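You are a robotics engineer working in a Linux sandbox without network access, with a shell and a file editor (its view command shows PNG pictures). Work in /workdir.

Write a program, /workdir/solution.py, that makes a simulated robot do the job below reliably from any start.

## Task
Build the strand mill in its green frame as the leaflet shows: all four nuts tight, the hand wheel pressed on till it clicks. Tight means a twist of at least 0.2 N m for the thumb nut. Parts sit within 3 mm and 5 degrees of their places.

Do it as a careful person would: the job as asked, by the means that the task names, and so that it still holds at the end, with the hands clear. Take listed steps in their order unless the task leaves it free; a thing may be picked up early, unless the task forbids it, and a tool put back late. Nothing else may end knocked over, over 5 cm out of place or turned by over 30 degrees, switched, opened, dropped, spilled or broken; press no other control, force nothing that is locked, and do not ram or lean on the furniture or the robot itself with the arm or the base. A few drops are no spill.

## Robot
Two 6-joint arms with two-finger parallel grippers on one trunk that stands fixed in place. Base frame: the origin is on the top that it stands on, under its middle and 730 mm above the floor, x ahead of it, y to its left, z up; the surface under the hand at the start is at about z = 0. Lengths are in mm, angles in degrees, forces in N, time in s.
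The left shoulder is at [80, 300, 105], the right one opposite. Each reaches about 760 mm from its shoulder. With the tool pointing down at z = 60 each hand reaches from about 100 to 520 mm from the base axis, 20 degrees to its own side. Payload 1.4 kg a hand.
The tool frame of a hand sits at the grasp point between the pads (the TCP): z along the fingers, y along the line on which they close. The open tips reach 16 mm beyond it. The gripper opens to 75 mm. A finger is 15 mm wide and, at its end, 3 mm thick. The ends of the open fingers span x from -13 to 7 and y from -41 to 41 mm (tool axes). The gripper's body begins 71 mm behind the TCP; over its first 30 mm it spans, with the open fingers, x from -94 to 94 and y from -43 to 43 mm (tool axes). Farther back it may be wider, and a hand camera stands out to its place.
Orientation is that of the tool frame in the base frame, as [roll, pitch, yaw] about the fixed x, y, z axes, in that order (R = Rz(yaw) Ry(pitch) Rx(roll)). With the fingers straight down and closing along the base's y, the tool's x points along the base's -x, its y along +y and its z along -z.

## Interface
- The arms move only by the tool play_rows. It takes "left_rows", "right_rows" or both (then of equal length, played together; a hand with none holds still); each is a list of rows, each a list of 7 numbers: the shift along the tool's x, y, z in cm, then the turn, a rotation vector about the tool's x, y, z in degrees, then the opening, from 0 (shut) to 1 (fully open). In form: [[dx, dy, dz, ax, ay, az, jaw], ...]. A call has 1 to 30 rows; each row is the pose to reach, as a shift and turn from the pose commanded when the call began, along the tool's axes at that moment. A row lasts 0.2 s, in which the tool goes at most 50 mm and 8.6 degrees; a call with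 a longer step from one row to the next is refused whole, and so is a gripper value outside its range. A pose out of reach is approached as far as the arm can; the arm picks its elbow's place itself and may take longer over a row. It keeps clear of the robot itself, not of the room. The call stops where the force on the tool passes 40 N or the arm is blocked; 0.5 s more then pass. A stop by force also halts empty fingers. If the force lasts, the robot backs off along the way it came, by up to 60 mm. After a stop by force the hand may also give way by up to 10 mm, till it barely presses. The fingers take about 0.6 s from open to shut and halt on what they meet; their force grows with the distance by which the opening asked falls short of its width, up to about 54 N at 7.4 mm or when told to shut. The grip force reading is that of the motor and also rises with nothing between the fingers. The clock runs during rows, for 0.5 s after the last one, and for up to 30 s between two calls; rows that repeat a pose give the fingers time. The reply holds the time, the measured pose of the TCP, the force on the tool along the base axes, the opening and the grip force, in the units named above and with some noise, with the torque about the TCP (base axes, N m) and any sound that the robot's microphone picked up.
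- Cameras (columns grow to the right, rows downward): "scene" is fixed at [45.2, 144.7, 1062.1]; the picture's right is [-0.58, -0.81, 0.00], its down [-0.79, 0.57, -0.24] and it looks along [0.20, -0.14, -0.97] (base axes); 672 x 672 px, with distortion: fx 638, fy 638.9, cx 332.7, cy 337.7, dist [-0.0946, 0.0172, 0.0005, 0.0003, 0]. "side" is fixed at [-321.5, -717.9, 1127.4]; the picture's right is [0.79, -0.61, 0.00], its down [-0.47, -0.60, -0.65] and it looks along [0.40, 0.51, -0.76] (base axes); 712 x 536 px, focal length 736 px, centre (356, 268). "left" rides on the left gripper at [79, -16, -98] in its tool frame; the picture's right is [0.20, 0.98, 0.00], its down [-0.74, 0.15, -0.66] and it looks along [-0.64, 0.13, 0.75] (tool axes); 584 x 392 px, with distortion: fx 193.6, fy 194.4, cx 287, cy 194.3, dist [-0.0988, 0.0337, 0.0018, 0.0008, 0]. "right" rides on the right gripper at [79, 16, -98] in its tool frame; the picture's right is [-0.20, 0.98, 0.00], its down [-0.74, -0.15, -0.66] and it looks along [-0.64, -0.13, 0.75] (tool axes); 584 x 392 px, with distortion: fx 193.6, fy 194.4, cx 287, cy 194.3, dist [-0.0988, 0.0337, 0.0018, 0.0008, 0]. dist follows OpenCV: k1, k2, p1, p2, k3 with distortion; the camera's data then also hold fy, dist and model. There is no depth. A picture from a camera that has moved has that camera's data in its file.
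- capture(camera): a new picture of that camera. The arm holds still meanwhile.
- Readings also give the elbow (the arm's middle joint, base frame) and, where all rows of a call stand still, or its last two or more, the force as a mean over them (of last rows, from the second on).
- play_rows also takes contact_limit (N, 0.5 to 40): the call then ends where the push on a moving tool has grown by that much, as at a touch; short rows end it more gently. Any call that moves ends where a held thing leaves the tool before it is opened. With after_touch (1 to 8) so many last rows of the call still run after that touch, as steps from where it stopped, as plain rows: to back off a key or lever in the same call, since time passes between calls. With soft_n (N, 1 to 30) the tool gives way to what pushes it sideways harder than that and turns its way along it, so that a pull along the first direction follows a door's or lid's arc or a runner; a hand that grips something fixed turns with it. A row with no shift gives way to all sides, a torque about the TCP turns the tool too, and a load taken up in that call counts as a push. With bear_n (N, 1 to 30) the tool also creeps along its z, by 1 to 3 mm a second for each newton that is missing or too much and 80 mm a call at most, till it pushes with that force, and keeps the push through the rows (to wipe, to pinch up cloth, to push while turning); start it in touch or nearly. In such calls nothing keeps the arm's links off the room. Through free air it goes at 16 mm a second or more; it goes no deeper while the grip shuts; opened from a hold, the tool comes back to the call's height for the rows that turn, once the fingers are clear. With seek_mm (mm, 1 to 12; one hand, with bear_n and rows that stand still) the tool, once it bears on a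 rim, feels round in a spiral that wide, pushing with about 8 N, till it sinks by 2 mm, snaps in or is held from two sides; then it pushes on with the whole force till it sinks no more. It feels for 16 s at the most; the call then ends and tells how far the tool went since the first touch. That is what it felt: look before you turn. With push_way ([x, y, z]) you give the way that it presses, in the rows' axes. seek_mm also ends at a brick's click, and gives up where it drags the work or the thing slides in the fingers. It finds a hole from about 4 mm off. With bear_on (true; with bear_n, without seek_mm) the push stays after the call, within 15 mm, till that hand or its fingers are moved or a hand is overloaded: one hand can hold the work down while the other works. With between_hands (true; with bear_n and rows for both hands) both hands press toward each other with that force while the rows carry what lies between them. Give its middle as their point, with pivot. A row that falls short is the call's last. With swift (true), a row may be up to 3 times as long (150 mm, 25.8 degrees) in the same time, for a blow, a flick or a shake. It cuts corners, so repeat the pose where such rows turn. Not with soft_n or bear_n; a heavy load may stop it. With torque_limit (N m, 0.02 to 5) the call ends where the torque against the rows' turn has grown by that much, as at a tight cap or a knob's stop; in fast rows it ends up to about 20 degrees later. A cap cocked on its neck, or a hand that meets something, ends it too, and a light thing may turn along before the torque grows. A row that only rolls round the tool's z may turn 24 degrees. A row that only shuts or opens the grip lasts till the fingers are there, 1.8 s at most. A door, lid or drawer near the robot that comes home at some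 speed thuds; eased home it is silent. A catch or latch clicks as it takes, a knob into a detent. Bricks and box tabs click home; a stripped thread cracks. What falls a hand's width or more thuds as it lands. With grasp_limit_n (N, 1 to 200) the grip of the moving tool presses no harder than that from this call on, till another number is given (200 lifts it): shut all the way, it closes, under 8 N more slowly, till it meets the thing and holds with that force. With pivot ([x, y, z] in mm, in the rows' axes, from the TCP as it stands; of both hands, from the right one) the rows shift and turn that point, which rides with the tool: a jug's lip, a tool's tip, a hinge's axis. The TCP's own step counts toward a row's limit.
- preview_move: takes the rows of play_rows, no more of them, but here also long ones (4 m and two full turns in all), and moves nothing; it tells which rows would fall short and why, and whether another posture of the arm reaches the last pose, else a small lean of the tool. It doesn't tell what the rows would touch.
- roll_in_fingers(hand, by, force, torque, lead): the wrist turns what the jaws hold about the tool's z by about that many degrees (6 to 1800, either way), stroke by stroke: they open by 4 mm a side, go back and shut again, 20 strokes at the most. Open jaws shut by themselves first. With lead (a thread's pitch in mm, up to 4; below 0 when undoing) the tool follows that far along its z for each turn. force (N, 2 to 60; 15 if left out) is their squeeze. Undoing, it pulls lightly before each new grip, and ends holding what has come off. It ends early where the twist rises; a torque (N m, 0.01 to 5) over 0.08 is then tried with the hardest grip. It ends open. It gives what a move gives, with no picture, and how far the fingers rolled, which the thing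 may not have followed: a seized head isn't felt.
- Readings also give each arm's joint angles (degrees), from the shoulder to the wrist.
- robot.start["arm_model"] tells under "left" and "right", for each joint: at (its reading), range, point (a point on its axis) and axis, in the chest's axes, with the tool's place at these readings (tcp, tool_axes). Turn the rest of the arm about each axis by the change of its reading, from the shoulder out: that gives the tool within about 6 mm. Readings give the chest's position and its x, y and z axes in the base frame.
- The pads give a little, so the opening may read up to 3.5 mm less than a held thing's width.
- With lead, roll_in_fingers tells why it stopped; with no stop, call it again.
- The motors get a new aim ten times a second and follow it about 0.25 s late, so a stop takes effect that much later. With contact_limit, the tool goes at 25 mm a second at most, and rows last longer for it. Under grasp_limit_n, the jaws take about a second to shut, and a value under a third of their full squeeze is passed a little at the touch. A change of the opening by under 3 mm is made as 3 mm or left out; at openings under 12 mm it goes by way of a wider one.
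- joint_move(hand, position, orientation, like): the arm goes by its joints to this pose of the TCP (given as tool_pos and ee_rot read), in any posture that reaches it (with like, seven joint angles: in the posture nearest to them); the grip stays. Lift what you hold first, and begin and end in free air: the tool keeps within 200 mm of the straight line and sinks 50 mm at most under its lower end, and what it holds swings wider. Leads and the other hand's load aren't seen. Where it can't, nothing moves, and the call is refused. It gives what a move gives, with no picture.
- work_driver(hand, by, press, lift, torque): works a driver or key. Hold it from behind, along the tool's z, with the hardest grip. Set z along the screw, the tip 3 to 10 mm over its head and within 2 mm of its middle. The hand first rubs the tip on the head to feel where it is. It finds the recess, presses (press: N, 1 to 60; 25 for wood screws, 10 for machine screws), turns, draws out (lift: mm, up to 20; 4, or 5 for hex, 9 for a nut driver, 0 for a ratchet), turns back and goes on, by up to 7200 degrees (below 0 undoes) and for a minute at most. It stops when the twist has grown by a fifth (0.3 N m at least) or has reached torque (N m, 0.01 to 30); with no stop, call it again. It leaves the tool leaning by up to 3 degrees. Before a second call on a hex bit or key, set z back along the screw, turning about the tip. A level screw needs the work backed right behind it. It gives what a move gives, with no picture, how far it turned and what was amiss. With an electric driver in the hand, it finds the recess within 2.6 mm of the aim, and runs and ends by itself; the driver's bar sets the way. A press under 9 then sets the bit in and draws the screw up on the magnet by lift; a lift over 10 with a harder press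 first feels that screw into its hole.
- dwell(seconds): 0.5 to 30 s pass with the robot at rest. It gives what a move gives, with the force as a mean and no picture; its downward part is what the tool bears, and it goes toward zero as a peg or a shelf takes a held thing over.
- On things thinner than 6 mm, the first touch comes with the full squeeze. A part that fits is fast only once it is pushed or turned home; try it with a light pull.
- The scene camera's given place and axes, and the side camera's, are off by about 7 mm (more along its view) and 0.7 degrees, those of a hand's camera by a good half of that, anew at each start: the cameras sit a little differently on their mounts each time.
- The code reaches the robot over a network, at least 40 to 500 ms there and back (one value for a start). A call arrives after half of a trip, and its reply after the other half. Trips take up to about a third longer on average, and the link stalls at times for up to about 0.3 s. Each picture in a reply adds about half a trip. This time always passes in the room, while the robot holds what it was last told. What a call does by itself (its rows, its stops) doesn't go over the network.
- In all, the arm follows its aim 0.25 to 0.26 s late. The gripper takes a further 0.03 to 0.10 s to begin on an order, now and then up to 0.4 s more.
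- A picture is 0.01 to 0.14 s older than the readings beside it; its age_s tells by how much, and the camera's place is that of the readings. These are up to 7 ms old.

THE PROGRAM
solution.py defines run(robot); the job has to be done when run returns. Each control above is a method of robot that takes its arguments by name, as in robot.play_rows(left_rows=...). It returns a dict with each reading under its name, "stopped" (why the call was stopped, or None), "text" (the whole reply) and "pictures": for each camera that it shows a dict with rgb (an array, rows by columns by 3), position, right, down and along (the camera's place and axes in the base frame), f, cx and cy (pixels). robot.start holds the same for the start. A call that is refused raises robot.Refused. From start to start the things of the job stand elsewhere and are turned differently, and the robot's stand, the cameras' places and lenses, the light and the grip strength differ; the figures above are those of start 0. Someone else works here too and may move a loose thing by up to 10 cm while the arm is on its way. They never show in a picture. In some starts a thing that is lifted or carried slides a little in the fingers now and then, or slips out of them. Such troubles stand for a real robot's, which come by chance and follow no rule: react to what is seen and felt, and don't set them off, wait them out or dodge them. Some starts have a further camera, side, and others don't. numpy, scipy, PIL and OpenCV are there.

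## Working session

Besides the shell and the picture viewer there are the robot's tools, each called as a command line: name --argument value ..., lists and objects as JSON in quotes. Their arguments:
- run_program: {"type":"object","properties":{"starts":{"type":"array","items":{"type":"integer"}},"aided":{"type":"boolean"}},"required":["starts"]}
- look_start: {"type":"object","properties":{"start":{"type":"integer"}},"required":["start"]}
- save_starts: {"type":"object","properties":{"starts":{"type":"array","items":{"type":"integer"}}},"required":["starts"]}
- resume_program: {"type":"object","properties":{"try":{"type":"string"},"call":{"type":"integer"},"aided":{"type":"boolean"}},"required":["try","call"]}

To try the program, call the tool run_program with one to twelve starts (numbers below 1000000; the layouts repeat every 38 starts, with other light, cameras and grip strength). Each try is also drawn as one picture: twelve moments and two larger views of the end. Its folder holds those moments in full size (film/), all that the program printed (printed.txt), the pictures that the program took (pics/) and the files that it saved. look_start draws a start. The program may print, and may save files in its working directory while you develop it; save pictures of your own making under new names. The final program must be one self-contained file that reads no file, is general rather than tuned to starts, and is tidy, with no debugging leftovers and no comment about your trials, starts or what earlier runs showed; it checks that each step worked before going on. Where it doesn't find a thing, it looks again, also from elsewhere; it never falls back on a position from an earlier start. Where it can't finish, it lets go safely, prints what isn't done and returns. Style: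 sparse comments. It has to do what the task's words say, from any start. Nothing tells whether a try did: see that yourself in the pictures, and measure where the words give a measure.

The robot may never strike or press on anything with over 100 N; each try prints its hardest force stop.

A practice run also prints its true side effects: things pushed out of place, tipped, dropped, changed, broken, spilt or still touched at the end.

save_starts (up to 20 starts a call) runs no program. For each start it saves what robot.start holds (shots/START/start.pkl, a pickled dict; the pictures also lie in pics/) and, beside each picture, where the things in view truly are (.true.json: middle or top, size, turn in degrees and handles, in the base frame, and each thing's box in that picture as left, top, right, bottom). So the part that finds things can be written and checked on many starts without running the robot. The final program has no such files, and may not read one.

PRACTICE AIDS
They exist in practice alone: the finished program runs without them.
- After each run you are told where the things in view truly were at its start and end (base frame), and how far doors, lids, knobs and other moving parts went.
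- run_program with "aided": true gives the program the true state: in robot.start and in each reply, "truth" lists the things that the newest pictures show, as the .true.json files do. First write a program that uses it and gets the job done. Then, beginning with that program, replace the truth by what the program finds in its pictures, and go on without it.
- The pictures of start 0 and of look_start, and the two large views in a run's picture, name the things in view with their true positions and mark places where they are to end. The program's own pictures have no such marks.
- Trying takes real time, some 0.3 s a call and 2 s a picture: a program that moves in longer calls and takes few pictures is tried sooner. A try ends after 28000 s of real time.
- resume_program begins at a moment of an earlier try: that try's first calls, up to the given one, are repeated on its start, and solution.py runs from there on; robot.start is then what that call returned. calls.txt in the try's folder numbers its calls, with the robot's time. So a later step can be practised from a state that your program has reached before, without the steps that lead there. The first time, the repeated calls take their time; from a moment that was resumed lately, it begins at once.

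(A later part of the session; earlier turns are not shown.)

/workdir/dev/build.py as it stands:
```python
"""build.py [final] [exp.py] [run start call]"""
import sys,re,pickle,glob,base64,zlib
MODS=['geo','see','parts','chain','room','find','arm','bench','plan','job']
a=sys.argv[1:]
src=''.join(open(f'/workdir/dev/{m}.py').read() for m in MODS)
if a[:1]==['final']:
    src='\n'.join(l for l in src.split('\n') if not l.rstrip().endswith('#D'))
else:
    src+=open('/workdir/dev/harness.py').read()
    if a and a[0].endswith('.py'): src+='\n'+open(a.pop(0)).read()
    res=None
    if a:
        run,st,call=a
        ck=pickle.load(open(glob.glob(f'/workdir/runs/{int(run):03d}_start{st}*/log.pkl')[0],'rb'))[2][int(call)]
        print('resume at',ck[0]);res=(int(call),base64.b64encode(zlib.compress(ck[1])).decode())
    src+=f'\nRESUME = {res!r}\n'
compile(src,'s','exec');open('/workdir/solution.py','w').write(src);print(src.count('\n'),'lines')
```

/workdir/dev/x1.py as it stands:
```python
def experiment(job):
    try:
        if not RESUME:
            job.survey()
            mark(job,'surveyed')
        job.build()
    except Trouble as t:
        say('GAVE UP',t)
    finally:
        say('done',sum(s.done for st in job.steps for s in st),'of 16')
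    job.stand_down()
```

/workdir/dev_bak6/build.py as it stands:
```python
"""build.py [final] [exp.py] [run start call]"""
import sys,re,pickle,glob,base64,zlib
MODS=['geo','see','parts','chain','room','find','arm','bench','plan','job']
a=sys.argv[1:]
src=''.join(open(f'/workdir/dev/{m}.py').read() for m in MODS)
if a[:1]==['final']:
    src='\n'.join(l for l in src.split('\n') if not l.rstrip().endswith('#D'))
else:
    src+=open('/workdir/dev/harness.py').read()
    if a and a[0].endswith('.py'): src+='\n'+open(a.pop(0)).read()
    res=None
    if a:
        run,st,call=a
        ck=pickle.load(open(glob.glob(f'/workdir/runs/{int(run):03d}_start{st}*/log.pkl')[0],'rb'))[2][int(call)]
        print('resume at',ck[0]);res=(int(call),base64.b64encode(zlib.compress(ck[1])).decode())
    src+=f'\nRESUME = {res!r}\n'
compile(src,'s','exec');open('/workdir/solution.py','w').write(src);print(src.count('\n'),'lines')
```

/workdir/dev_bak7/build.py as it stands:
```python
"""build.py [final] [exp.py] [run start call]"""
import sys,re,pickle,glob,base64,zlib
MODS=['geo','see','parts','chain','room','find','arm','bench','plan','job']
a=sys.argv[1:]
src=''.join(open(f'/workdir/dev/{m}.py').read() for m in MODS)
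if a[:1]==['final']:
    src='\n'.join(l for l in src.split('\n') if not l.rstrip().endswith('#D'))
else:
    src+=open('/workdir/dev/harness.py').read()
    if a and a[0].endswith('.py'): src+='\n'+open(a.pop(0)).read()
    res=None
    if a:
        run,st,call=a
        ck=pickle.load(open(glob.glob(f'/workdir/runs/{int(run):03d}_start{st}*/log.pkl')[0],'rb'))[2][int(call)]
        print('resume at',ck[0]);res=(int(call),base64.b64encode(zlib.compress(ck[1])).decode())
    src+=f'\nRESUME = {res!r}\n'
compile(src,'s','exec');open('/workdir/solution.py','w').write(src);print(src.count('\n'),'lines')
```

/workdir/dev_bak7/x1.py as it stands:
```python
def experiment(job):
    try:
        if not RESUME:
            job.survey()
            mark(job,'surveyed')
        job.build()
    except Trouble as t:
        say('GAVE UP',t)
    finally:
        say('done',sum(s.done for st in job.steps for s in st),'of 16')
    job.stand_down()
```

```bash
cd /workdir/dev; sed -n 1,270p job.py
```

```text
# ---------------------------------------------------------------- taking a part and setting it in

TIGHT, NUT_OPENING = 0.2, 38.0


class Handler(Planner):
    def locate(self, arm, part, shot, reach=14):
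        """Fits a loose part near where it is thought to be."""
        solids, view = part.kind.solids, inv(shot.T)
        if part.holder:
            self.locate_holder(arm, part.holder, shot, reach)
        others, steel = arm.in_view() + self.around(shot, [part]), part.kind.paint == "steel"
        near, wide = (table_doubt(part.T, *size, loose=6 * part.askew) for size in ((2, 2), (12, 10)))
        tries = [(near, None)] * bool(part.holder or reach <= 5)
        if not part.holder:
            tries += [] if steel else [(wide, cover(shot, solids, view @ part.T, reach)[2])]
            tries += [(wide, None)]
        for doubt, start in tries:
            before = arm.tool  #D
            fit = arm.sight(shot, solids, part.T, others, (4, 3, 2, 2), doubt, start, 0.17 if steel else 0.3)
            print('  locate %s %.2f a%.2f n%.0f s%.1f' % (part.kind.name, fit.score, fit.agree, fit.count, fit.surprise), fit.good, self.robot.n, untwist(inv(part.T) @ fit.place)[[0, 1, 5]], untwist(inv(before) @ arm.tool))  #D
            NOTE('locate', shot, fit)  #D
            if fit.good:
                part.T = fit.place
                if part.kind is BRASS and abs(part.T[2, 2]) > 0.9:
                    part.ribs += ribs(shot, fit.T)
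                    print('  ribs %.1f' % part.ribs, round(part.T[2, 2]))  #D
                    if part.ribs * part.T[2, 2] < -1:
                        say('flipped', self.robot.n)  #D
                        part.T = part.T @ pose(R=rot(OVER))
                return True
        return False

    def locate_holder(self, arm, holder, shot, reach):
        T, parts = self.holders[holder], [p for p in self.parts if p.holder is holder]
        solids = holder.solids + [s for p in parts for s in placed(p.kind.solids, inv(T) @ p.T)]
        start = cover(shot, solids, inv(shot.T) @ T, reach)[2] if reach > 14 else None
        fit = arm.sight(shot, solids, T, arm.in_view(), (7, 5, 3, 2, 2), table_doubt(T, reach / 4, 1, 0), start, 0.25)
        print('  holder %.2f a%.2f n%.0f s%.1f' % (fit.score, fit.agree, fit.count, fit.surprise), fit.good, untwist(inv(T) @ fit.place)[[0, 1, 5]])  #D
        NOTE('holder', shot, fit)  #D
        if fit.good:
            self.holders[holder] = fit.place
            for part in parts:
                part.T = fit.place @ inv(T) @ part.T

    def recognise(self, part, shots, fits):
        """Makes out what a loose part is and how it lies; fits are those of the earlier shots."""
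        shot, point = shots[-1], part.T[:3, 3]
        new = self.make_out(shot, part.kind, point, 22, part.astray, [part])
        if not part.astray and not (new and new[0].score > (0.2 if part.kind.paint == "steel" else 0.5)):
            part.astray = True
            new = self.make_out(shot, part.kind, point, 22, True, [part])
        same = settle_on(shot, part.kind.solids, part.T, (8, 6, 4, 3, 2), self.around(shot, [part]), ASKEW if part.askew else 1.0)
        for fit in new[:4] + [weigh(shot, same, part.kind, 1.1 if part.sure else 0.6)]:
            fit.tried = {shot: fit}
            fits.append(fit)
        for fit, other in itertools.product(fits, shots):
            if other not in fit.tried:
                again = settle_on(other, fit.kind.solids, fit.place, (4, 3, 2), self.around(other, [part]), ASKEW if fit.askew else 1.0)
                fit.tried[other] = weigh(other, again, fit.kind, fit.odds * (max(fit.kind.apart(fit.place, again.place)) < 12))
        fits.sort(key=lambda fit: -sum(f.merit for f in fit.tried.values()))
        print('  recognise', self.robot.n, [(f.kind.name[:5] + '*' * f.askew, ' '.join('%.2f/%.0f' % (g.score, g.merit) for g in f.tried.values()), '%.1f' % f.place[2, 2]) for f in fits[:3]])  #D
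        if not any(plausible(f, True) or f.score > 0.35 for f in fits[0].tried.values()):
            return False
        best = fits[0].tried[shot]
        part.kind, part.T, part.askew = best.kind, best.place, best.askew
        self.parts = [p for p in self.parts if p is part or p.state != "loose" or norm(p.T[:3, 3] - part.T[:3, 3]) > 15]
        return len(shots) > part.astray

    def inspect(self, arm, part):
        """Looks at a part and its neighbours from near by; a part that is not there is forgotten."""
        shots, fits = [], []
        for shot in self.views(arm, part.T[:3, 3], 190, 3):
            shots.append(shot)
            if (part.holder or self.recognise(part, shots, fits)) and self.locate(arm, part, shot, 25 if part.holder else 4):
                part.seen_by, part.sure = part.seen_by | {arm}, True
                self.lost_at = self.lost_at if self.missing() or not part.astray else None
                return self.review(shot)
        self.forget(part)
        if not part.sure:
            self.mirages.append(part.T[:3, 3])
        for shot in shots:
            self.review(shot)

    def see_grip(self, arm, shot, slid=False):
        """Fits the held part; a free fit is believed only where it is clearly the better one."""
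        others, wide = arm.in_view(False) + self.around(shot), (9, 6, 4, 3, 2, 2)

        def fitted(doubt, reaches, turn=0):
            grip = pose(EZ * (TIP - PAD), rot(EY * turn)) @ pose(EZ * (PAD - TIP)) @ arm.grip
            return Fit(shot, [(arm.part.kind.solids, inv(arm.lens) @ grip)] + others, 0, adjoint(inv(grip)) @ np.diag(doubt), reaches)

        fit, moved = fitted((1, 0.2, 1, 0.2, 0.3, 0.2), (3, 2, 2)), fitted((5, 0.3, 5, 0.3, 0.5, 0.3), wide)
        turned = max((fitted((5, 0.3, 5, 0.6, 6, 0.6), wide, turn) for turn in ((0,) if moved.score > 0.5 else range(-30, 31, 10))),
                     key=lambda f: f.count)
        free = turned if turned.count > 1.12 * moved.count else moved
        print('  grip %.2f n%.0f s%.1f' % (fit.score, fit.count, fit.surprise), self.robot.n, untwist(arm.lens @ fit.T @ inv(arm.grip)), 'free %.2f n%.0f' % (free.score, free.count), untwist(arm.lens @ free.T @ inv(arm.grip)))  #D
        if free.count > 1.3 * fit.count + 5 or slid and free.count > fit.count:
            fit = free
            say('slid', arm.part.kind.name, self.robot.n, untwist(arm.lens @ free.T @ inv(arm.grip)))  #D
        NOTE('grip', shot, fit)  #D
        arm.grip = arm.lens @ fit.T
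        return fit.score > 0.25

    def pick(self, move):
        arm, part = move.arm, move.part
        part.seen_by, arm.trying = set(), part.T @ move.grasp
        self.use(arm)
        self.travel(arm, shifted(part.T @ move.grasp, EZ * LIFT), move.gap)
        for height, within, reach in ((LIFT, 0, 14), (20, 1.5, 5), (0, 1.0, 3)):
            if within and norm(arm.reach(shifted(part.T @ move.grasp, EZ * height), within)[:3]) > 4:
                raise Trouble(f"the {arm.name} hand does not get to the {part.kind.name}")
            seen = self.locate(arm, part, self.hide(arm.look(), arm), reach)
            if height and not seen or (part.T @ move.grasp)[2, 2] > 0:
                raise Trouble(f"the {part.kind.name} does not lie as it did")
        part.ribs = 0.0
        arm.set_jaw(0, 3, grasp_limit_n=200)
        print('  gap', arm.gap, move.width, arm.reply[arm.name + '_finger_force'])  #D
        if not -4.5 < arm.gap - move.width < 2:
            part.astray = not part.holder
            raise Trouble(f"the fingers did not get hold of the {part.kind.name}")
        grip = inv(arm.tool) @ part.T
        across = move.grip[1, :3]
        skew = np.degrees(np.cross(grip[:3, :3] @ across, EY))
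        arm.grip = pose((grip[0, 3], move.grip[1, 3], grip[2, 3]), rot(skew) @ grip[:3, :3])
        arm.part, arm.width, arm.trying = part, move.width, None
        part.state, part.holder, part.astray, part.askew = "held", None, False, False
        arm.slide(shifted(arm.tool, EZ * LIFT))
        self.see_grip(arm, arm.look(), norm(skew) > 6)

    def push_aside(self, part, arm, start, shift, gap):
        """Slides a part along the table with the fingertips."""
        part.seen_by, arm.trying, start = set(), start, shifted(start, -part.T[:3, 3])
        self.use(arm)
        self.travel(arm, shifted(start, part.T[:3, 3] + EZ * LIFT), gap)
        for height in (12, 0):
            self.locate(arm, part, self.hide(arm.look(), arm), 5)
            if norm(arm.reach(shifted(start, part.T[:3, 3] + EZ * height), 1.5)[:3]) > 5:
                raise Trouble(f"the {arm.name} hand does not get behind the {part.kind.name}")
        part.T, part.astray, part.ribs = shifted(part.T, shift), True, 0.0
        end = shifted(start, part.T[:3, 3] + 6 * unit(shift))
        arm.refuge = end[:3, 3] + EZ * LIFT, -EZ
        arm.slide(end, 5)
        say('pushed', part.kind.name, arm.name, shift, untwist(inv(end) @ arm.tool), arm.force, self.robot.n)  #D
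        arm.slide(shifted(end, -8 * unit(shift) + EZ * 3))
        arm.slide(shifted(arm.tool, EZ * LIFT))
        arm.trying = None

    def let_go(self, arm, width, state):
        part = arm.part
        arm.set_jaw(min(75, width), 3)
        part.T, part.state, arm.part, arm.trying = arm.tool @ arm.grip, state, None, None

    def set_down(self, move):
        arm, part = move.arm, move.part
        self.travel(arm, shifted(move.T, EZ * LIFT) @ inv(arm.grip))
        self.see_grip(arm, arm.look())
        arm.reach(shifted(move.T, EZ * 8) @ inv(arm.grip), 1.5)
        for height in range(3, -14, -2):
            arm.slide(shifted(move.T, EZ * height) @ inv(arm.grip), 4)
            if (arm.tool @ arm.grip)[2, 3] - move.T[2, 3] - height > 2.5:
                break
        arm.slide(shifted(move.T, EZ * (height + 1.5)) @ inv(arm.grip), 4)
        say('set down', part.kind.name, move.T[:2, 3], height, self.robot.n)  #D
        self.let_go(arm, arm.width + 4, "loose")
        arm.set_jaw(opening(arm.width))
        part.shifts += 1
        part.T, part.astray = move.rest, part.kind.turnover(move.rest, part.kind.rests[0]) > 5 or not np.allclose(move.T, move.rest)
        arm.slide(shifted(arm.tool, EZ * LIFT))

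    def hover(self, move, height, within):
        """Holds the part so far out from its seat, and looks at both, till they are in line."""
        arm, goal = move.arm, move.seat.out(move.T, height)
        for _ in range(4):
            miss = arm.reach(goal @ inv(arm.grip), within)
            shot = self.hide(arm.look(), arm)
            seen = self.sight_frame(arm, shot), self.see_grip(arm, shot)
            if not all(seen): say('unsure over', move.seat.name, seen, self.robot.n)  #D
            off = untwist(inv(goal) @ arm.tool @ arm.grip)
            print('  hover', height, miss, '->', untwist(pose(-goal[:3, 3]) @ arm.tool @ arm.grip @ inv(goal) @ pose(goal[:3, 3])))  #D
            if np.abs(off).max() < 2.5 * within:
                return
            if norm(off[3:]) > 4 and self.with_grip(move).cost == np.inf:
                raise Trouble(f"the {arm.part.kind.name} has slid too far in the fingers")

    def with_grip(self, move):
        """The rest of a move, given how the part lies in the hand."""
        arm = move.arm
        return Move(move.part, None, Ends(arm, self.room(arm), move.part.kind, move.T, move.seat, True))

    def press(self, arm, seat, T, height, pace=4):
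        """Asks for the held part to come so near its seat; gives how far it trails."""
        goal = seat.out(T, height)
        arm.slide(goal @ inv(arm.grip), pace)
        lag = goal[:3, 3] - (arm.tool @ arm.grip)[:3, 3]
        print('  press %.1f' % height, 'lag', lag, 'force', arm.force, self.robot.n)  #D
        return lag

    def feel_in(self, arm, seat, T):
        """Pecks at the seat's mouth, always at the likeliest place left, till the part goes in; gives the seat as felt."""
        spots = np.mgrid[-5:5.1:0.5, -5:5.1:0.5].reshape(2, -1).T @ (EX, np.cross(seat.way, EX))
        chance, offset, lead = np.exp(-(norm(spots, axis=1) / 2.2) ** 2), np.zeros(3), np.zeros(3)
        for _ in range(18):
            path = []
            for height in seat.mouth - np.arange(-1, 12, 2.5):
                lag = self.press(arm, seat, shifted(T, offset + lead), height)
                behind = lag @ seat.way
                met = offset + lead - lag + seat.way * behind
                if seat.mouth - height - behind > (3.3 if seat.kind is NUT else 6):
                    return shifted(T, met)
                path = [met] if behind < 1.2 else path + [met]
                if behind < 1.2 and height > seat.mouth - 2:
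                    lead = np.clip(lead + 0.8 * (offset - met), -3, 3)
                if behind > 2.5 and height < seat.mouth:
                    break
            chance *= 1 - 0.9 * np.exp(-(norm(spots[:, None] - np.array(path), axis=2).min(1) / 1.2) ** 2)
            chance *= 1 - 0.3 * np.exp(-norm(spots - offset, axis=1) ** 2)
            say('peck', seat.name, offset[[0, 1 + (seat.kind is WHEEL)]], met[[0, 1 + (seat.kind is WHEEL)]], '%.1f' % (height + behind - seat.mouth), self.robot.n)  #D
            offset = spots[chance.argmax()]
            arm.slide(seat.out(shifted(T, offset + lead), seat.mouth + 5) @ inv(arm.grip), 8)
        raise Trouble(f"the {seat.name} does not go in")

    def approach(self, move):
        """Brings the part to its seat and into the mouth; gives the seat as felt."""
        arm, seat = move.arm, move.seat
        arm.trying = move.T @ inv(arm.grip)
        self.travel(arm, seat.out(move.T, seat.clear) @ inv(arm.grip), way=seat.way)
        self.hover(move, seat.clear, 1.5)
        if seat.clear > seat.mouth + 30:
            self.hover(move, seat.clear - 10, 1.0)
        self.hover(move, seat.mouth + 5, 0.7)
        arm.sounds.clear()
        felt = self.feel_in(arm, seat, move.T)
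        print(seat.name, arm.name, 'felt', felt[:3, 3] - move.T[:3, 3], self.robot.n)  #D
        return felt

    def leave_in(self, move, width, distance):
        """Lets go of a part in its seat and draws the hand back."""
        arm, seat = move.arm, move.seat
        self.let_go(arm, width, "placed")
        seat.part, move.part.T = move.part, seat.out(move.T, seat.stop)
        arm.slide(seat.out(arm.tool, distance))

    def insert(self, move):
        arm, seat = move.arm, move.seat
        felt, low = self.approach(move), move.fall or -2
        rocks = [3 * EY, -3 * EY, 3 * EX, -3 * EX]
        for height in np.linspace(seat.mouth - 10, low, max(seat.mouth - 11 - int(low), 0) // 8 + 2)[1:]:
            behind = self.press(arm, seat, felt, height, 8) @ seat.way
            while rocks and behind > 3.5 and height + behind > seat.fall + 6:
                rocked = pose(felt[:3, 3], rot(rocks.pop(0)) @ felt[:3, :3])
                behind = self.press(arm, seat, rocked, height) @ seat.way
                say('rocked', seat.name, len(rocks), '%.0f %.1f' % (height, behind), self.robot.n)  #D
                felt = rocked if behind < 3 else felt
            if behind > 4.5:
                break
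        if behind > 3:
            self.press(arm, seat, felt, height + behind - 1)
            if height + behind > seat.fall + 6:
                raise Trouble(f"the {seat.name} jams on its way in")
        self.leave_in(move, arm.width + 6, seat.clear - max(low, 0))
        self.confirm(arm, seat)
        seat.done = True

    def confirm(self, arm, seat):
        """Makes sure, from where the hand is or else from other sides, that the part is where it should be by now."""
        part = seat.part
        for shot in itertools.chain([self.hide(arm.look(), arm)], self.views(arm, part.T[:3, 3], 190, 2)):
            self.sight_frame(arm, shot)
```

```bash
cd /workdir/dev; sed -n 271,530p job.py; cat harness.py
```

```text
            doubt = adjoint(pose(R=part.T[:3, :3].T)) @ np.diag([*(0.5 + 3 * np.abs(seat.way)), 0.5, 0.5, 0.5])
            scene = [(part.kind.solids, inv(shot.T) @ part.T)] + arm.in_view() + self.around(shot, [part])
            fit = Fit(shot, scene, 0, doubt, (5, 3, 2, 2))
            off = (shot.T @ fit.T)[:3, 3] - part.T[:3, 3]
            print('  check', seat.name, '%.2f a%.2f n%.0f' % (fit.score, fit.agree, fit.count), off, self.robot.n)  #D
            NOTE('check', shot, fit)  #D
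            if fit.score > 0.25 and fit.count > 10 and -3 < off @ seat.way < 4 + seat.stop:
                return
            say('doubt', seat.name, '%.2f n%.0f' % (fit.score, fit.count), off, self.robot.n)  #D
        seat.part, part.state, part.astray, part.askew = None, "loose", True, True
        raise Trouble(f"the {seat.name} is not in its place")

    # ------------------------------------------------------------ the nuts

    def stroke(self, arm, seat):
        """The longest clockwise turn of the hand round a stud, as a row of poses."""
        room, centre = self.room(arm, [seat.part]), seat.T[:3, 3] + EZ * 5
        bearing = np.degrees(np.arctan2(*(centre - arm.foot[:3, 3])[1::-1]))
        options = []
        for forward in range(0, 46, 5):
            tools = np.array([pose(centre, lean(bearing + swing, forward)) @ pose(EZ * (PAD - TIP))
                              for swing in np.arange(120, -121, -7.5)])
            fine = leeway(arm.solve(tools, rough=True)) > 9
            for z in (0, 20):
                fine &= room.clearance(arm, shifted(tools, EZ * z), NUT_OPENING) > 1.5
            for good, run in itertools.groupby(range(len(tools)), fine.__getitem__):
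                run = list(run)
                spare = max(0, len(run) - 19) // 2
                if good:
                    options.append((min(len(run), 19) - forward / 8, tools[run[spare:spare + 19]]))
        return max(options, key=lambda option: option[0], default=(0, []))[1]

    def tighten(self, seat):
        """Runs a nut down its stud, stroke by stroke, till the wrist feels well over the twist asked for."""
        arm, tools = max(((arm, self.stroke(arm, seat)) for arm in self.arms),
                         key=lambda option: len(option[1]) + 6 * (not option[0].is_parked()))
        if len(tools) < 5:
            raise Trouble(f"there is no room to turn the {seat.name}")
        self.use(arm)
        print('stroke', seat.name, arm.name, len(tools), 'lean %.0f' % np.degrees(np.arccos(-tools[0][2, 2])))  #D
        above = shifted(tools[0], EZ * 20)
        self.travel(arm, above, NUT_OPENING)
        self.confirm(arm, seat)
        self.travel(arm, above, NUT_OPENING)
        arm.reach(above, 1.5)
        if norm(arm.reach(tools[0], 1.0)[:3]) > 4:
            raise Trouble(f"the fingers do not get round the {seat.name}")
        idle, twists, snug = [0.0], [0.0], False
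        for count in range(9 * 48 // (len(tools) - 1)):
            arm.set_jaw(0, grasp_limit_n=32 if len(twists) < 12 else 200)
            if not 21 < arm.gap < 28:
                raise Trouble(f"the fingers missed the {seat.name}")
            qs, at = arm.solve(shifted(tools, -EZ)) + arm.trim, 0
            if not snug:
                snug = arm.follow(qs, torque_limit=0.2) or arm.torque[2] - np.median(idle) > 0.2
                at = norm(qs - arm.q, axis=1).argmin()
                idle += [arm.torque[2]] * (not snug)
                print('  stroke', count, at, arm.gap, arm.force, arm.torque, (arm.tool @ pose(EZ * 10))[:3, 3] - seat.T[:3, 3], self.robot.n)  #D
            while snug and at + 1 < len(qs):
                at += 1
                arm.follow(qs[at:at + 1])
                twists.append(arm.torque[2] - np.median(idle))
                print('  twist', at, arm.gap, arm.force, arm.torque, (arm.tool @ pose(EZ * 10))[:3, 3] - seat.T[:3, 3], self.robot.n)  #D
                if min(twists[-2:]) > 1.8 * TIGHT or (np.array(twists) > 1.6 * TIGHT).sum() > 5:
                    print('tight after', count, 'strokes', np.array(twists[-5:]), 'idle %.2f' % np.median(idle), self.robot.n)  #D
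                    arm.set_jaw(NUT_OPENING)
                    arm.slide(shifted(arm.tool, EZ * 30))
                    seat.part.T = seat.T
                    self.confirm(arm, seat)
                    seat.done = True
                    return
            snug = snug and (twists[-1] > 0.15 or len(twists) < 4)
            if count == 0:
                self.sight_frame(arm, self.hide(arm.look(), arm))
            arm.set_jaw(NUT_OPENING)
            arm.follow(arm.solve(tools[at::-1]) + arm.trim)
        raise Trouble(f"the {seat.name} does not get tight")

    def set_nut(self, move):
        felt = self.approach(move)
        for height in (3.5, 5.5):
            self.press(move.arm, move.seat, felt, height)
        self.leave_in(move, NUT_OPENING, 20)

    # ------------------------------------------------------------ the wheel

    def press_on(self, move):
        """Slides the wheel on, then pushes along the shaft, harder and harder, till it clicks."""
        arm, seat = move.arm, move.seat

        def clicked():
            return any("snap" in sound or "click" in sound for sound in arm.sounds)

        felt = self.approach(move)
        for height in range(4, -9, -2):
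            if self.press(arm, seat, felt, height) @ seat.way > 2.5 or clicked():
                break
        q = arm.solve(shifted(arm.tool, seat.way))
        for push in np.arange(3, 36, 2.5):
            if clicked() or norm(arm.force) > 35:
                break
            arm.follow([q + arm.trim + levers(q, seat.way @ arm.foot[:3, :3]) * push / STIFFNESS], 6)
            print('  push', push, arm.force, arm.torque, (arm.tool @ arm.grip)[:3, 3] - move.T[:3, 3], arm.sounds, self.robot.n)  #D
        print('wheel', arm.sounds, arm.force, 'push', push, (arm.tool @ arm.grip)[:3, 3] - move.T[:3, 3])  #D
        arm.follow([arm.q + arm.trim], 6)
        if not clicked():
            raise Trouble("the hand wheel does not click")
        self.leave_in(move, opening(arm.width), seat.clear)
        seat.part.T, seat.done = move.T, True


# ---------------------------------------------------------------- the job

class Job(Handler):
    def __init__(self, robot):
        super().__init__(robot)
        self.steps, self.sought = seats(), None

    def loose(self):
        return [p for p in self.parts if p.state == "loose" and p.kind is self.empty[0].kind]

    def look_for_parts(self):
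        kind = self.empty[0].kind
        if self.missing() and self.sought != (self.missing(), kind in self.missing()) or not self.loose():
            self.search(kind)
            self.sought = self.missing(), kind in self.missing()
        if not self.loose():
            self.fallen.add(kind)
            self.mirages, self.lost_at = [], None
            raise Trouble(f"no {kind.name} is to be seen")

    def adopt(self, part):
        """Counts a part that has dropped into its seat as set in."""
        for seat in self.empty:
            T = seat.out(seat.T, seat.stop)
            distance, angle = part.kind.apart(part.T, T)
            if seat.kind is part.kind is not WHEEL and distance < 4.5 and angle < 12:
                part.T, part.state, seat.part = T, "placed", part
                say('adopted', seat.name, distance, angle)  #D

    def fetch(self):
        """Takes one step toward holding a part for an empty seat; gives the move once it is held."""
        self.look_for_parts()
        for part in self.parts:
            if part.state == "loose" and part.astray and not part.seen_by:
                self.inspect(self.nearest_arm(part.T[:3, 3]), part)
                return self.adopt(part) if part.seen_by else None
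        move = self.plan(self.loose(), self.empty)
        seen = [p for p in self.loose() if p.seen_by]
        if seen and move.part not in seen:
            other = self.plan(seen, self.empty)
            move = other if other.cost < move.cost + 6 else move
        for part in self.loose():
            if move.cost > 80 and self.squeeze == 6 and part.seen_by and not part.holder and not part.askew:
                cost, *push = self.nudge(part)
                print('nudge', cost, move.cost)  #D
                if cost + 20 < move.cost:
                    return self.push_aside(part, *push)
        if move.cost == np.inf:
            self.squeeze = min(self.squeeze + 3, 6)
            for part in self.loose():
                part.seen_by, part.astray = set(), not part.holder
            raise Trouble(f"there is no way to take a {self.empty[0].kind.name}")
        print('plan', move.part.kind.name, move.part.T[:3, 3], move.arm.name, move.seat and move.seat.name, '%.0f' % move.cost, move.fall)  #D
        if move.arm not in move.part.seen_by:
            return self.inspect(move.arm, move.part)
        self.pick(move)
        self.squeeze = 0.0
        return self.with_grip(move)

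    def advance(self, step):
        """Does the next thing that a step of the leaflet needs."""
        self.empty = [seat for seat in step if not seat.part]
        for seat in step:
            if seat.part and not seat.done:
                if seat.kind is NUT:
                    return self.tighten(seat)
                self.confirm(self.nearest_arm(seat.T[:3, 3]), seat)
                seat.done = True
                return
        move = None if self.held() else self.fetch()
        if not self.held():
            return
        if move is None:
            move = self.relay(self.held(), self.empty)
        if move.cost == np.inf:
            move = self.plan([self.held()], self.empty)
        if move.cost == np.inf:
            raise Trouble("there is no way to put down what the hand holds")
        if move.seat:
            {NUT: self.set_nut, WHEEL: self.press_on}.get(move.part.kind, self.insert)(move)
        else:
            self.set_down(move)

    def held(self):
        return next((arm.part for arm in self.arms if arm.part), None)

    def recover(self):
        """Frees the hands after a trouble, and notes what was lost or did not work."""
        for arm in self.arms:
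            if arm.part and not arm.holds():
                arm.part.T = arm.tool @ arm.grip
                self.forget(arm.part)
                arm.part = self.sought = None
            elif arm.trying is not None:
                arm.snags.append(arm.trying)
            arm.trying = None
            if not arm.part and arm.jaw == 0 and arm.gap > 2:
                arm.set_jaw(min(75, arm.gap + 12))
            arm.back_out()

    def build(self):
        for step in self.steps:
            troubles, shaken = 0, False
            for _ in range(60):
                if all(seat.done for seat in step):
                    break
                try:
                    if shaken:
                        self.recover()
                    shaken = False
                    self.advance(step)
                except (Trouble, ValueError, cv2.error) as trouble:
                    say('TROUBLE', self.robot.n, str(trouble)[:90])  #D
                    if not isinstance(trouble, Trouble): say(traceback.format_exc()[-400:])  #D
                    troubles, shaken = troubles + 1, True
                    if troubles > 10:
                        raise trouble
                if not shaken and not self.held():  #D
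                    mark(self, 'done')  #D
            else:
                raise Trouble(f"the {step[0].kind.name} takes too many tries")

    def stand_down(self):
        """Puts down what a hand holds and folds the arms away."""
        for _ in range(3):
            with contextlib.suppress(Trouble):
                self.recover()
                if self.held():
                    move = self.relay(self.held(), [], onward=False)
                    if move.cost < np.inf:
                        self.set_down(move)
                return self.use(None)


def run(robot):
    job = Job(robot)
    try:
        job.survey()
        job.build()
    except Exception as trouble:
        print("Gave up:", trouble)
    job.stand_down()
    undone = [seat.name for step in job.steps for seat in step if not seat.done]
    print("Not done: " + ", ".join(undone) if undone else "The strand mill is built.")

# ================================================================ DEV HARNESS
import pickle, io, time, traceback, base64, zlib
np.set_printoptions(precision=2, suppress=True, linewidth=200)
LOG, NOTES = [], []
INJECT = []


def _named():
    out = {}
    for n, v in globals().items():
        if isinstance(v, (Kind, type)) and getattr(v, '__module__', None) == Kind.__module__ or n in ('FRAME', 'CRADLE', 'RACK', 'STAND', 'LEAFLET'):
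            out[n] = v
        if isinstance(v, Kind):
            out[n + '.solids'] = v.solids
    for k, h in enumerate(HOLDERS):
        out['H%d' % k] = h
    return out


def freeze(obj):
    names = {id(v): n for n, v in _named().items()}
    class P(pickle.Pickler):
        def persistent_id(s, o):
            if isinstance(o, Logged): return 'robot'
            if isinstance(o, Shot) and o is not getattr(obj, 'overhead', None): return 'none'
            if isinstance(o, Shot): return ('shot', cv2.imencode('.jpg', np.uint8(np.clip(o.rgb * 128, 0, 255)), [cv2.IMWRITE_JPEG_QUALITY, 93])[1], np.packbits(o.hidden), {k: v for k, v in o.__dict__.items() if k in ('T', 'focal', 'centre', 'dist', 'size')})
            return names.get(id(o))
    f = io.BytesIO(); P(f).dump(obj); return zlib.compress(f.getvalue(), 1)


def thaw(data, robot=None):
    names = _named(); names['robot'] = robot; names['none'] = None
    class U(pickle.Unpickler):
        def persistent_load(s, n):
            if isinstance(n, str): return names[n]
            o = Shot.__new__(Shot); o.__dict__.update(n[3]); o.rgb = np.float32(cv2.imdecode(n[1], -1)) / 128
            o.hidden = np.unpackbits(n[2])[:o.rgb[..., 0].size].reshape(o.rgb.shape[:2]) > 0
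            return o
    return U(io.BytesIO(zlib.decompress(data) if data[:1] == b'x' else data)).load()


class Logged:
    def __init__(s, robot, first=0):
        s.r, s.start, s.Refused, s.n = robot, robot.start, robot.Refused, first
        LOG.append((first, 'start', {}, s.slim(robot.start)))

    def slim(s, r):
        r = dict(r)
        r['pictures'] = {c: dict(p, rgb=cv2.imencode('.png', np.asarray(p['rgb']))[1]) for c, p in r['pictures'].items()}
        return r

    def inject(s, k):
        key = [a for a in k if a.endswith('_rows')][0]
        rows = np.array(k[key])
        if rows[-1, 6] > 0 or 'torque_limit' in k or np.abs(rows[:, :6]).max() < 0.8: return
        if INJECT[0] >= len(rows):
            INJECT[0] -= len(rows); return
        at = INJECT.pop(0); keep = INJECT[:]; INJECT.clear()
        gap = [l[3] for l in LOG if key[:-5] + '_finger_gap' in l[3]][-1][key[:-5] + '_finger_gap']
        rows = np.vstack([rows, [rows[-1]] * 3])[:min(at + 3, 27)]; at = len(rows) - 3
        rows[at:, 6] = min(1, (gap + 9) / 75)
        rows = np.vstack([rows, [rows[-1]] * 3])
        s.play_rows(**{key: rows.tolist()})
        r = s.play_rows(**{key: [[0] * 7] * 3})
        say('injected slip', s.n, 'gap', r[key[:-5] + '_finger_gap'], r[key[:-5] + '_tool_pos'])
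        INJECT[:] = keep
        return dict(r, stopped='injected: the held thing left the tool')

    def __getattr__(s, name):
        def call(**k):
            if name == 'play_rows' and INJECT:
                r = s.inject(k)
                if r: return r
            s.n += 1
            r = getattr(s.r, name)(**k)
            LOG.append((s.n, name, k, s.slim(r)))
            if r.get('stopped'): (print if 'torque_limit' in k else say)('!stopped', s.n, r['stopped'][:100])
            if r.get('heard'): say('!sound', s.n, r['heard'])
            return r
        return call


CHECK = {}


def mark(job, tag):
    CHECK[job.robot.n] = tag, freeze(job)
    print('#', job.robot.n, tag, 't=%.0f' % max(a.reply['time_s'] for a in job.arms))


def NOTE(tag, shot, fit):
    o = fit.outline
    if len(o.points) and hasattr(o, 'trust'):
        NOTES.append((getattr(shot, 'n', LOG[-1][0]), tag, shot.pixels(carry(fit.T, o.points)).astype(np.float32), o.trust.astype(np.float16), o.miss(shot, fit.T).astype(np.float16), fit.T))


def TRUE(job, arm, name, near, shoot=True):
    """true pose of the named thing nearest to a mill point, in mill axes"""
    if shoot: arm.look()
    ts = LOG[-1][3].get('truth') or []
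    for r in [LOG[-1][3]] + [l[3] for l in LOG]:
        for t in r.get('truth') or []:
            if 'frame' in t['name']: job.__dict__.setdefault('_frame', t)
    best = None
    F = job.__dict__.get('_F')
    if F is None: return None
    for t in ts:
        if name in t['name']:
            p = carry(inv(F), t['centre'])
            if best is None or norm(p - near) < norm(best[0] - near): best = p, t['yaw'], t['tilt'], {k: v for k, v in t.items() if k not in ('name', 'centre', 'size', 'yaw', 'tilt', 'foot_top_z', 'box')}
    return best


_run = globals().get('run')


_print = print
OUT = io.StringIO()


def print(*a, **k):
    _print(*a, **k, file=OUT if QUIET else None)


QUIET = False


def say(*a):
    print('>>', *a)
    if QUIET: _print(*a)


def run(robot):
    global QUIET
    QUIET = True
    t0 = time.process_time()
    robot = Logged(robot, RESUME[0] if RESUME else 0)
    try:
        if RESUME:
            job = thaw(zlib.decompress(base64.b64decode(RESUME[1])), robot)
            experiment(job)
        elif 'experiment' in globals():
            experiment(Job(robot))
        else:
            _run(robot)
    except Exception:
        print(traceback.format_exc()); say(robot.n, traceback.format_exc()[-260:])
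    say('calls', robot.n, 'cpu %.0f' % (time.process_time() - t0))
    open('out.txt', 'w').write(OUT.getvalue())
    pickle.dump((LOG, NOTES, CHECK), open('log.pkl', 'wb'))
```

```bash
cd /workdir/dev; python3 build.py final && cp /workdir/solution.py /tmp/final_preview.py; python3 -m pyflakes /tmp/final_preview.py 2>&1 | head; python3 -c "import pycodestyle" 2>&1; awk 'length>130' /tmp/final_preview.py | wc -l; python3 build.py x1.py; du -sh /workdir/runs; df -h /workdir | tail -1
```

```text
2229 lines
python3.13: No module named pyflakes
Traceback (most recent call last):
  File "<string>", line 1, in <module>
    import pycodestyle
ModuleNotFoundError: No module named 'pycodestyle'
13
2442 lines
9.1G	/workdir/runs
/dev/vda        252G   14G   69G  17% /
```

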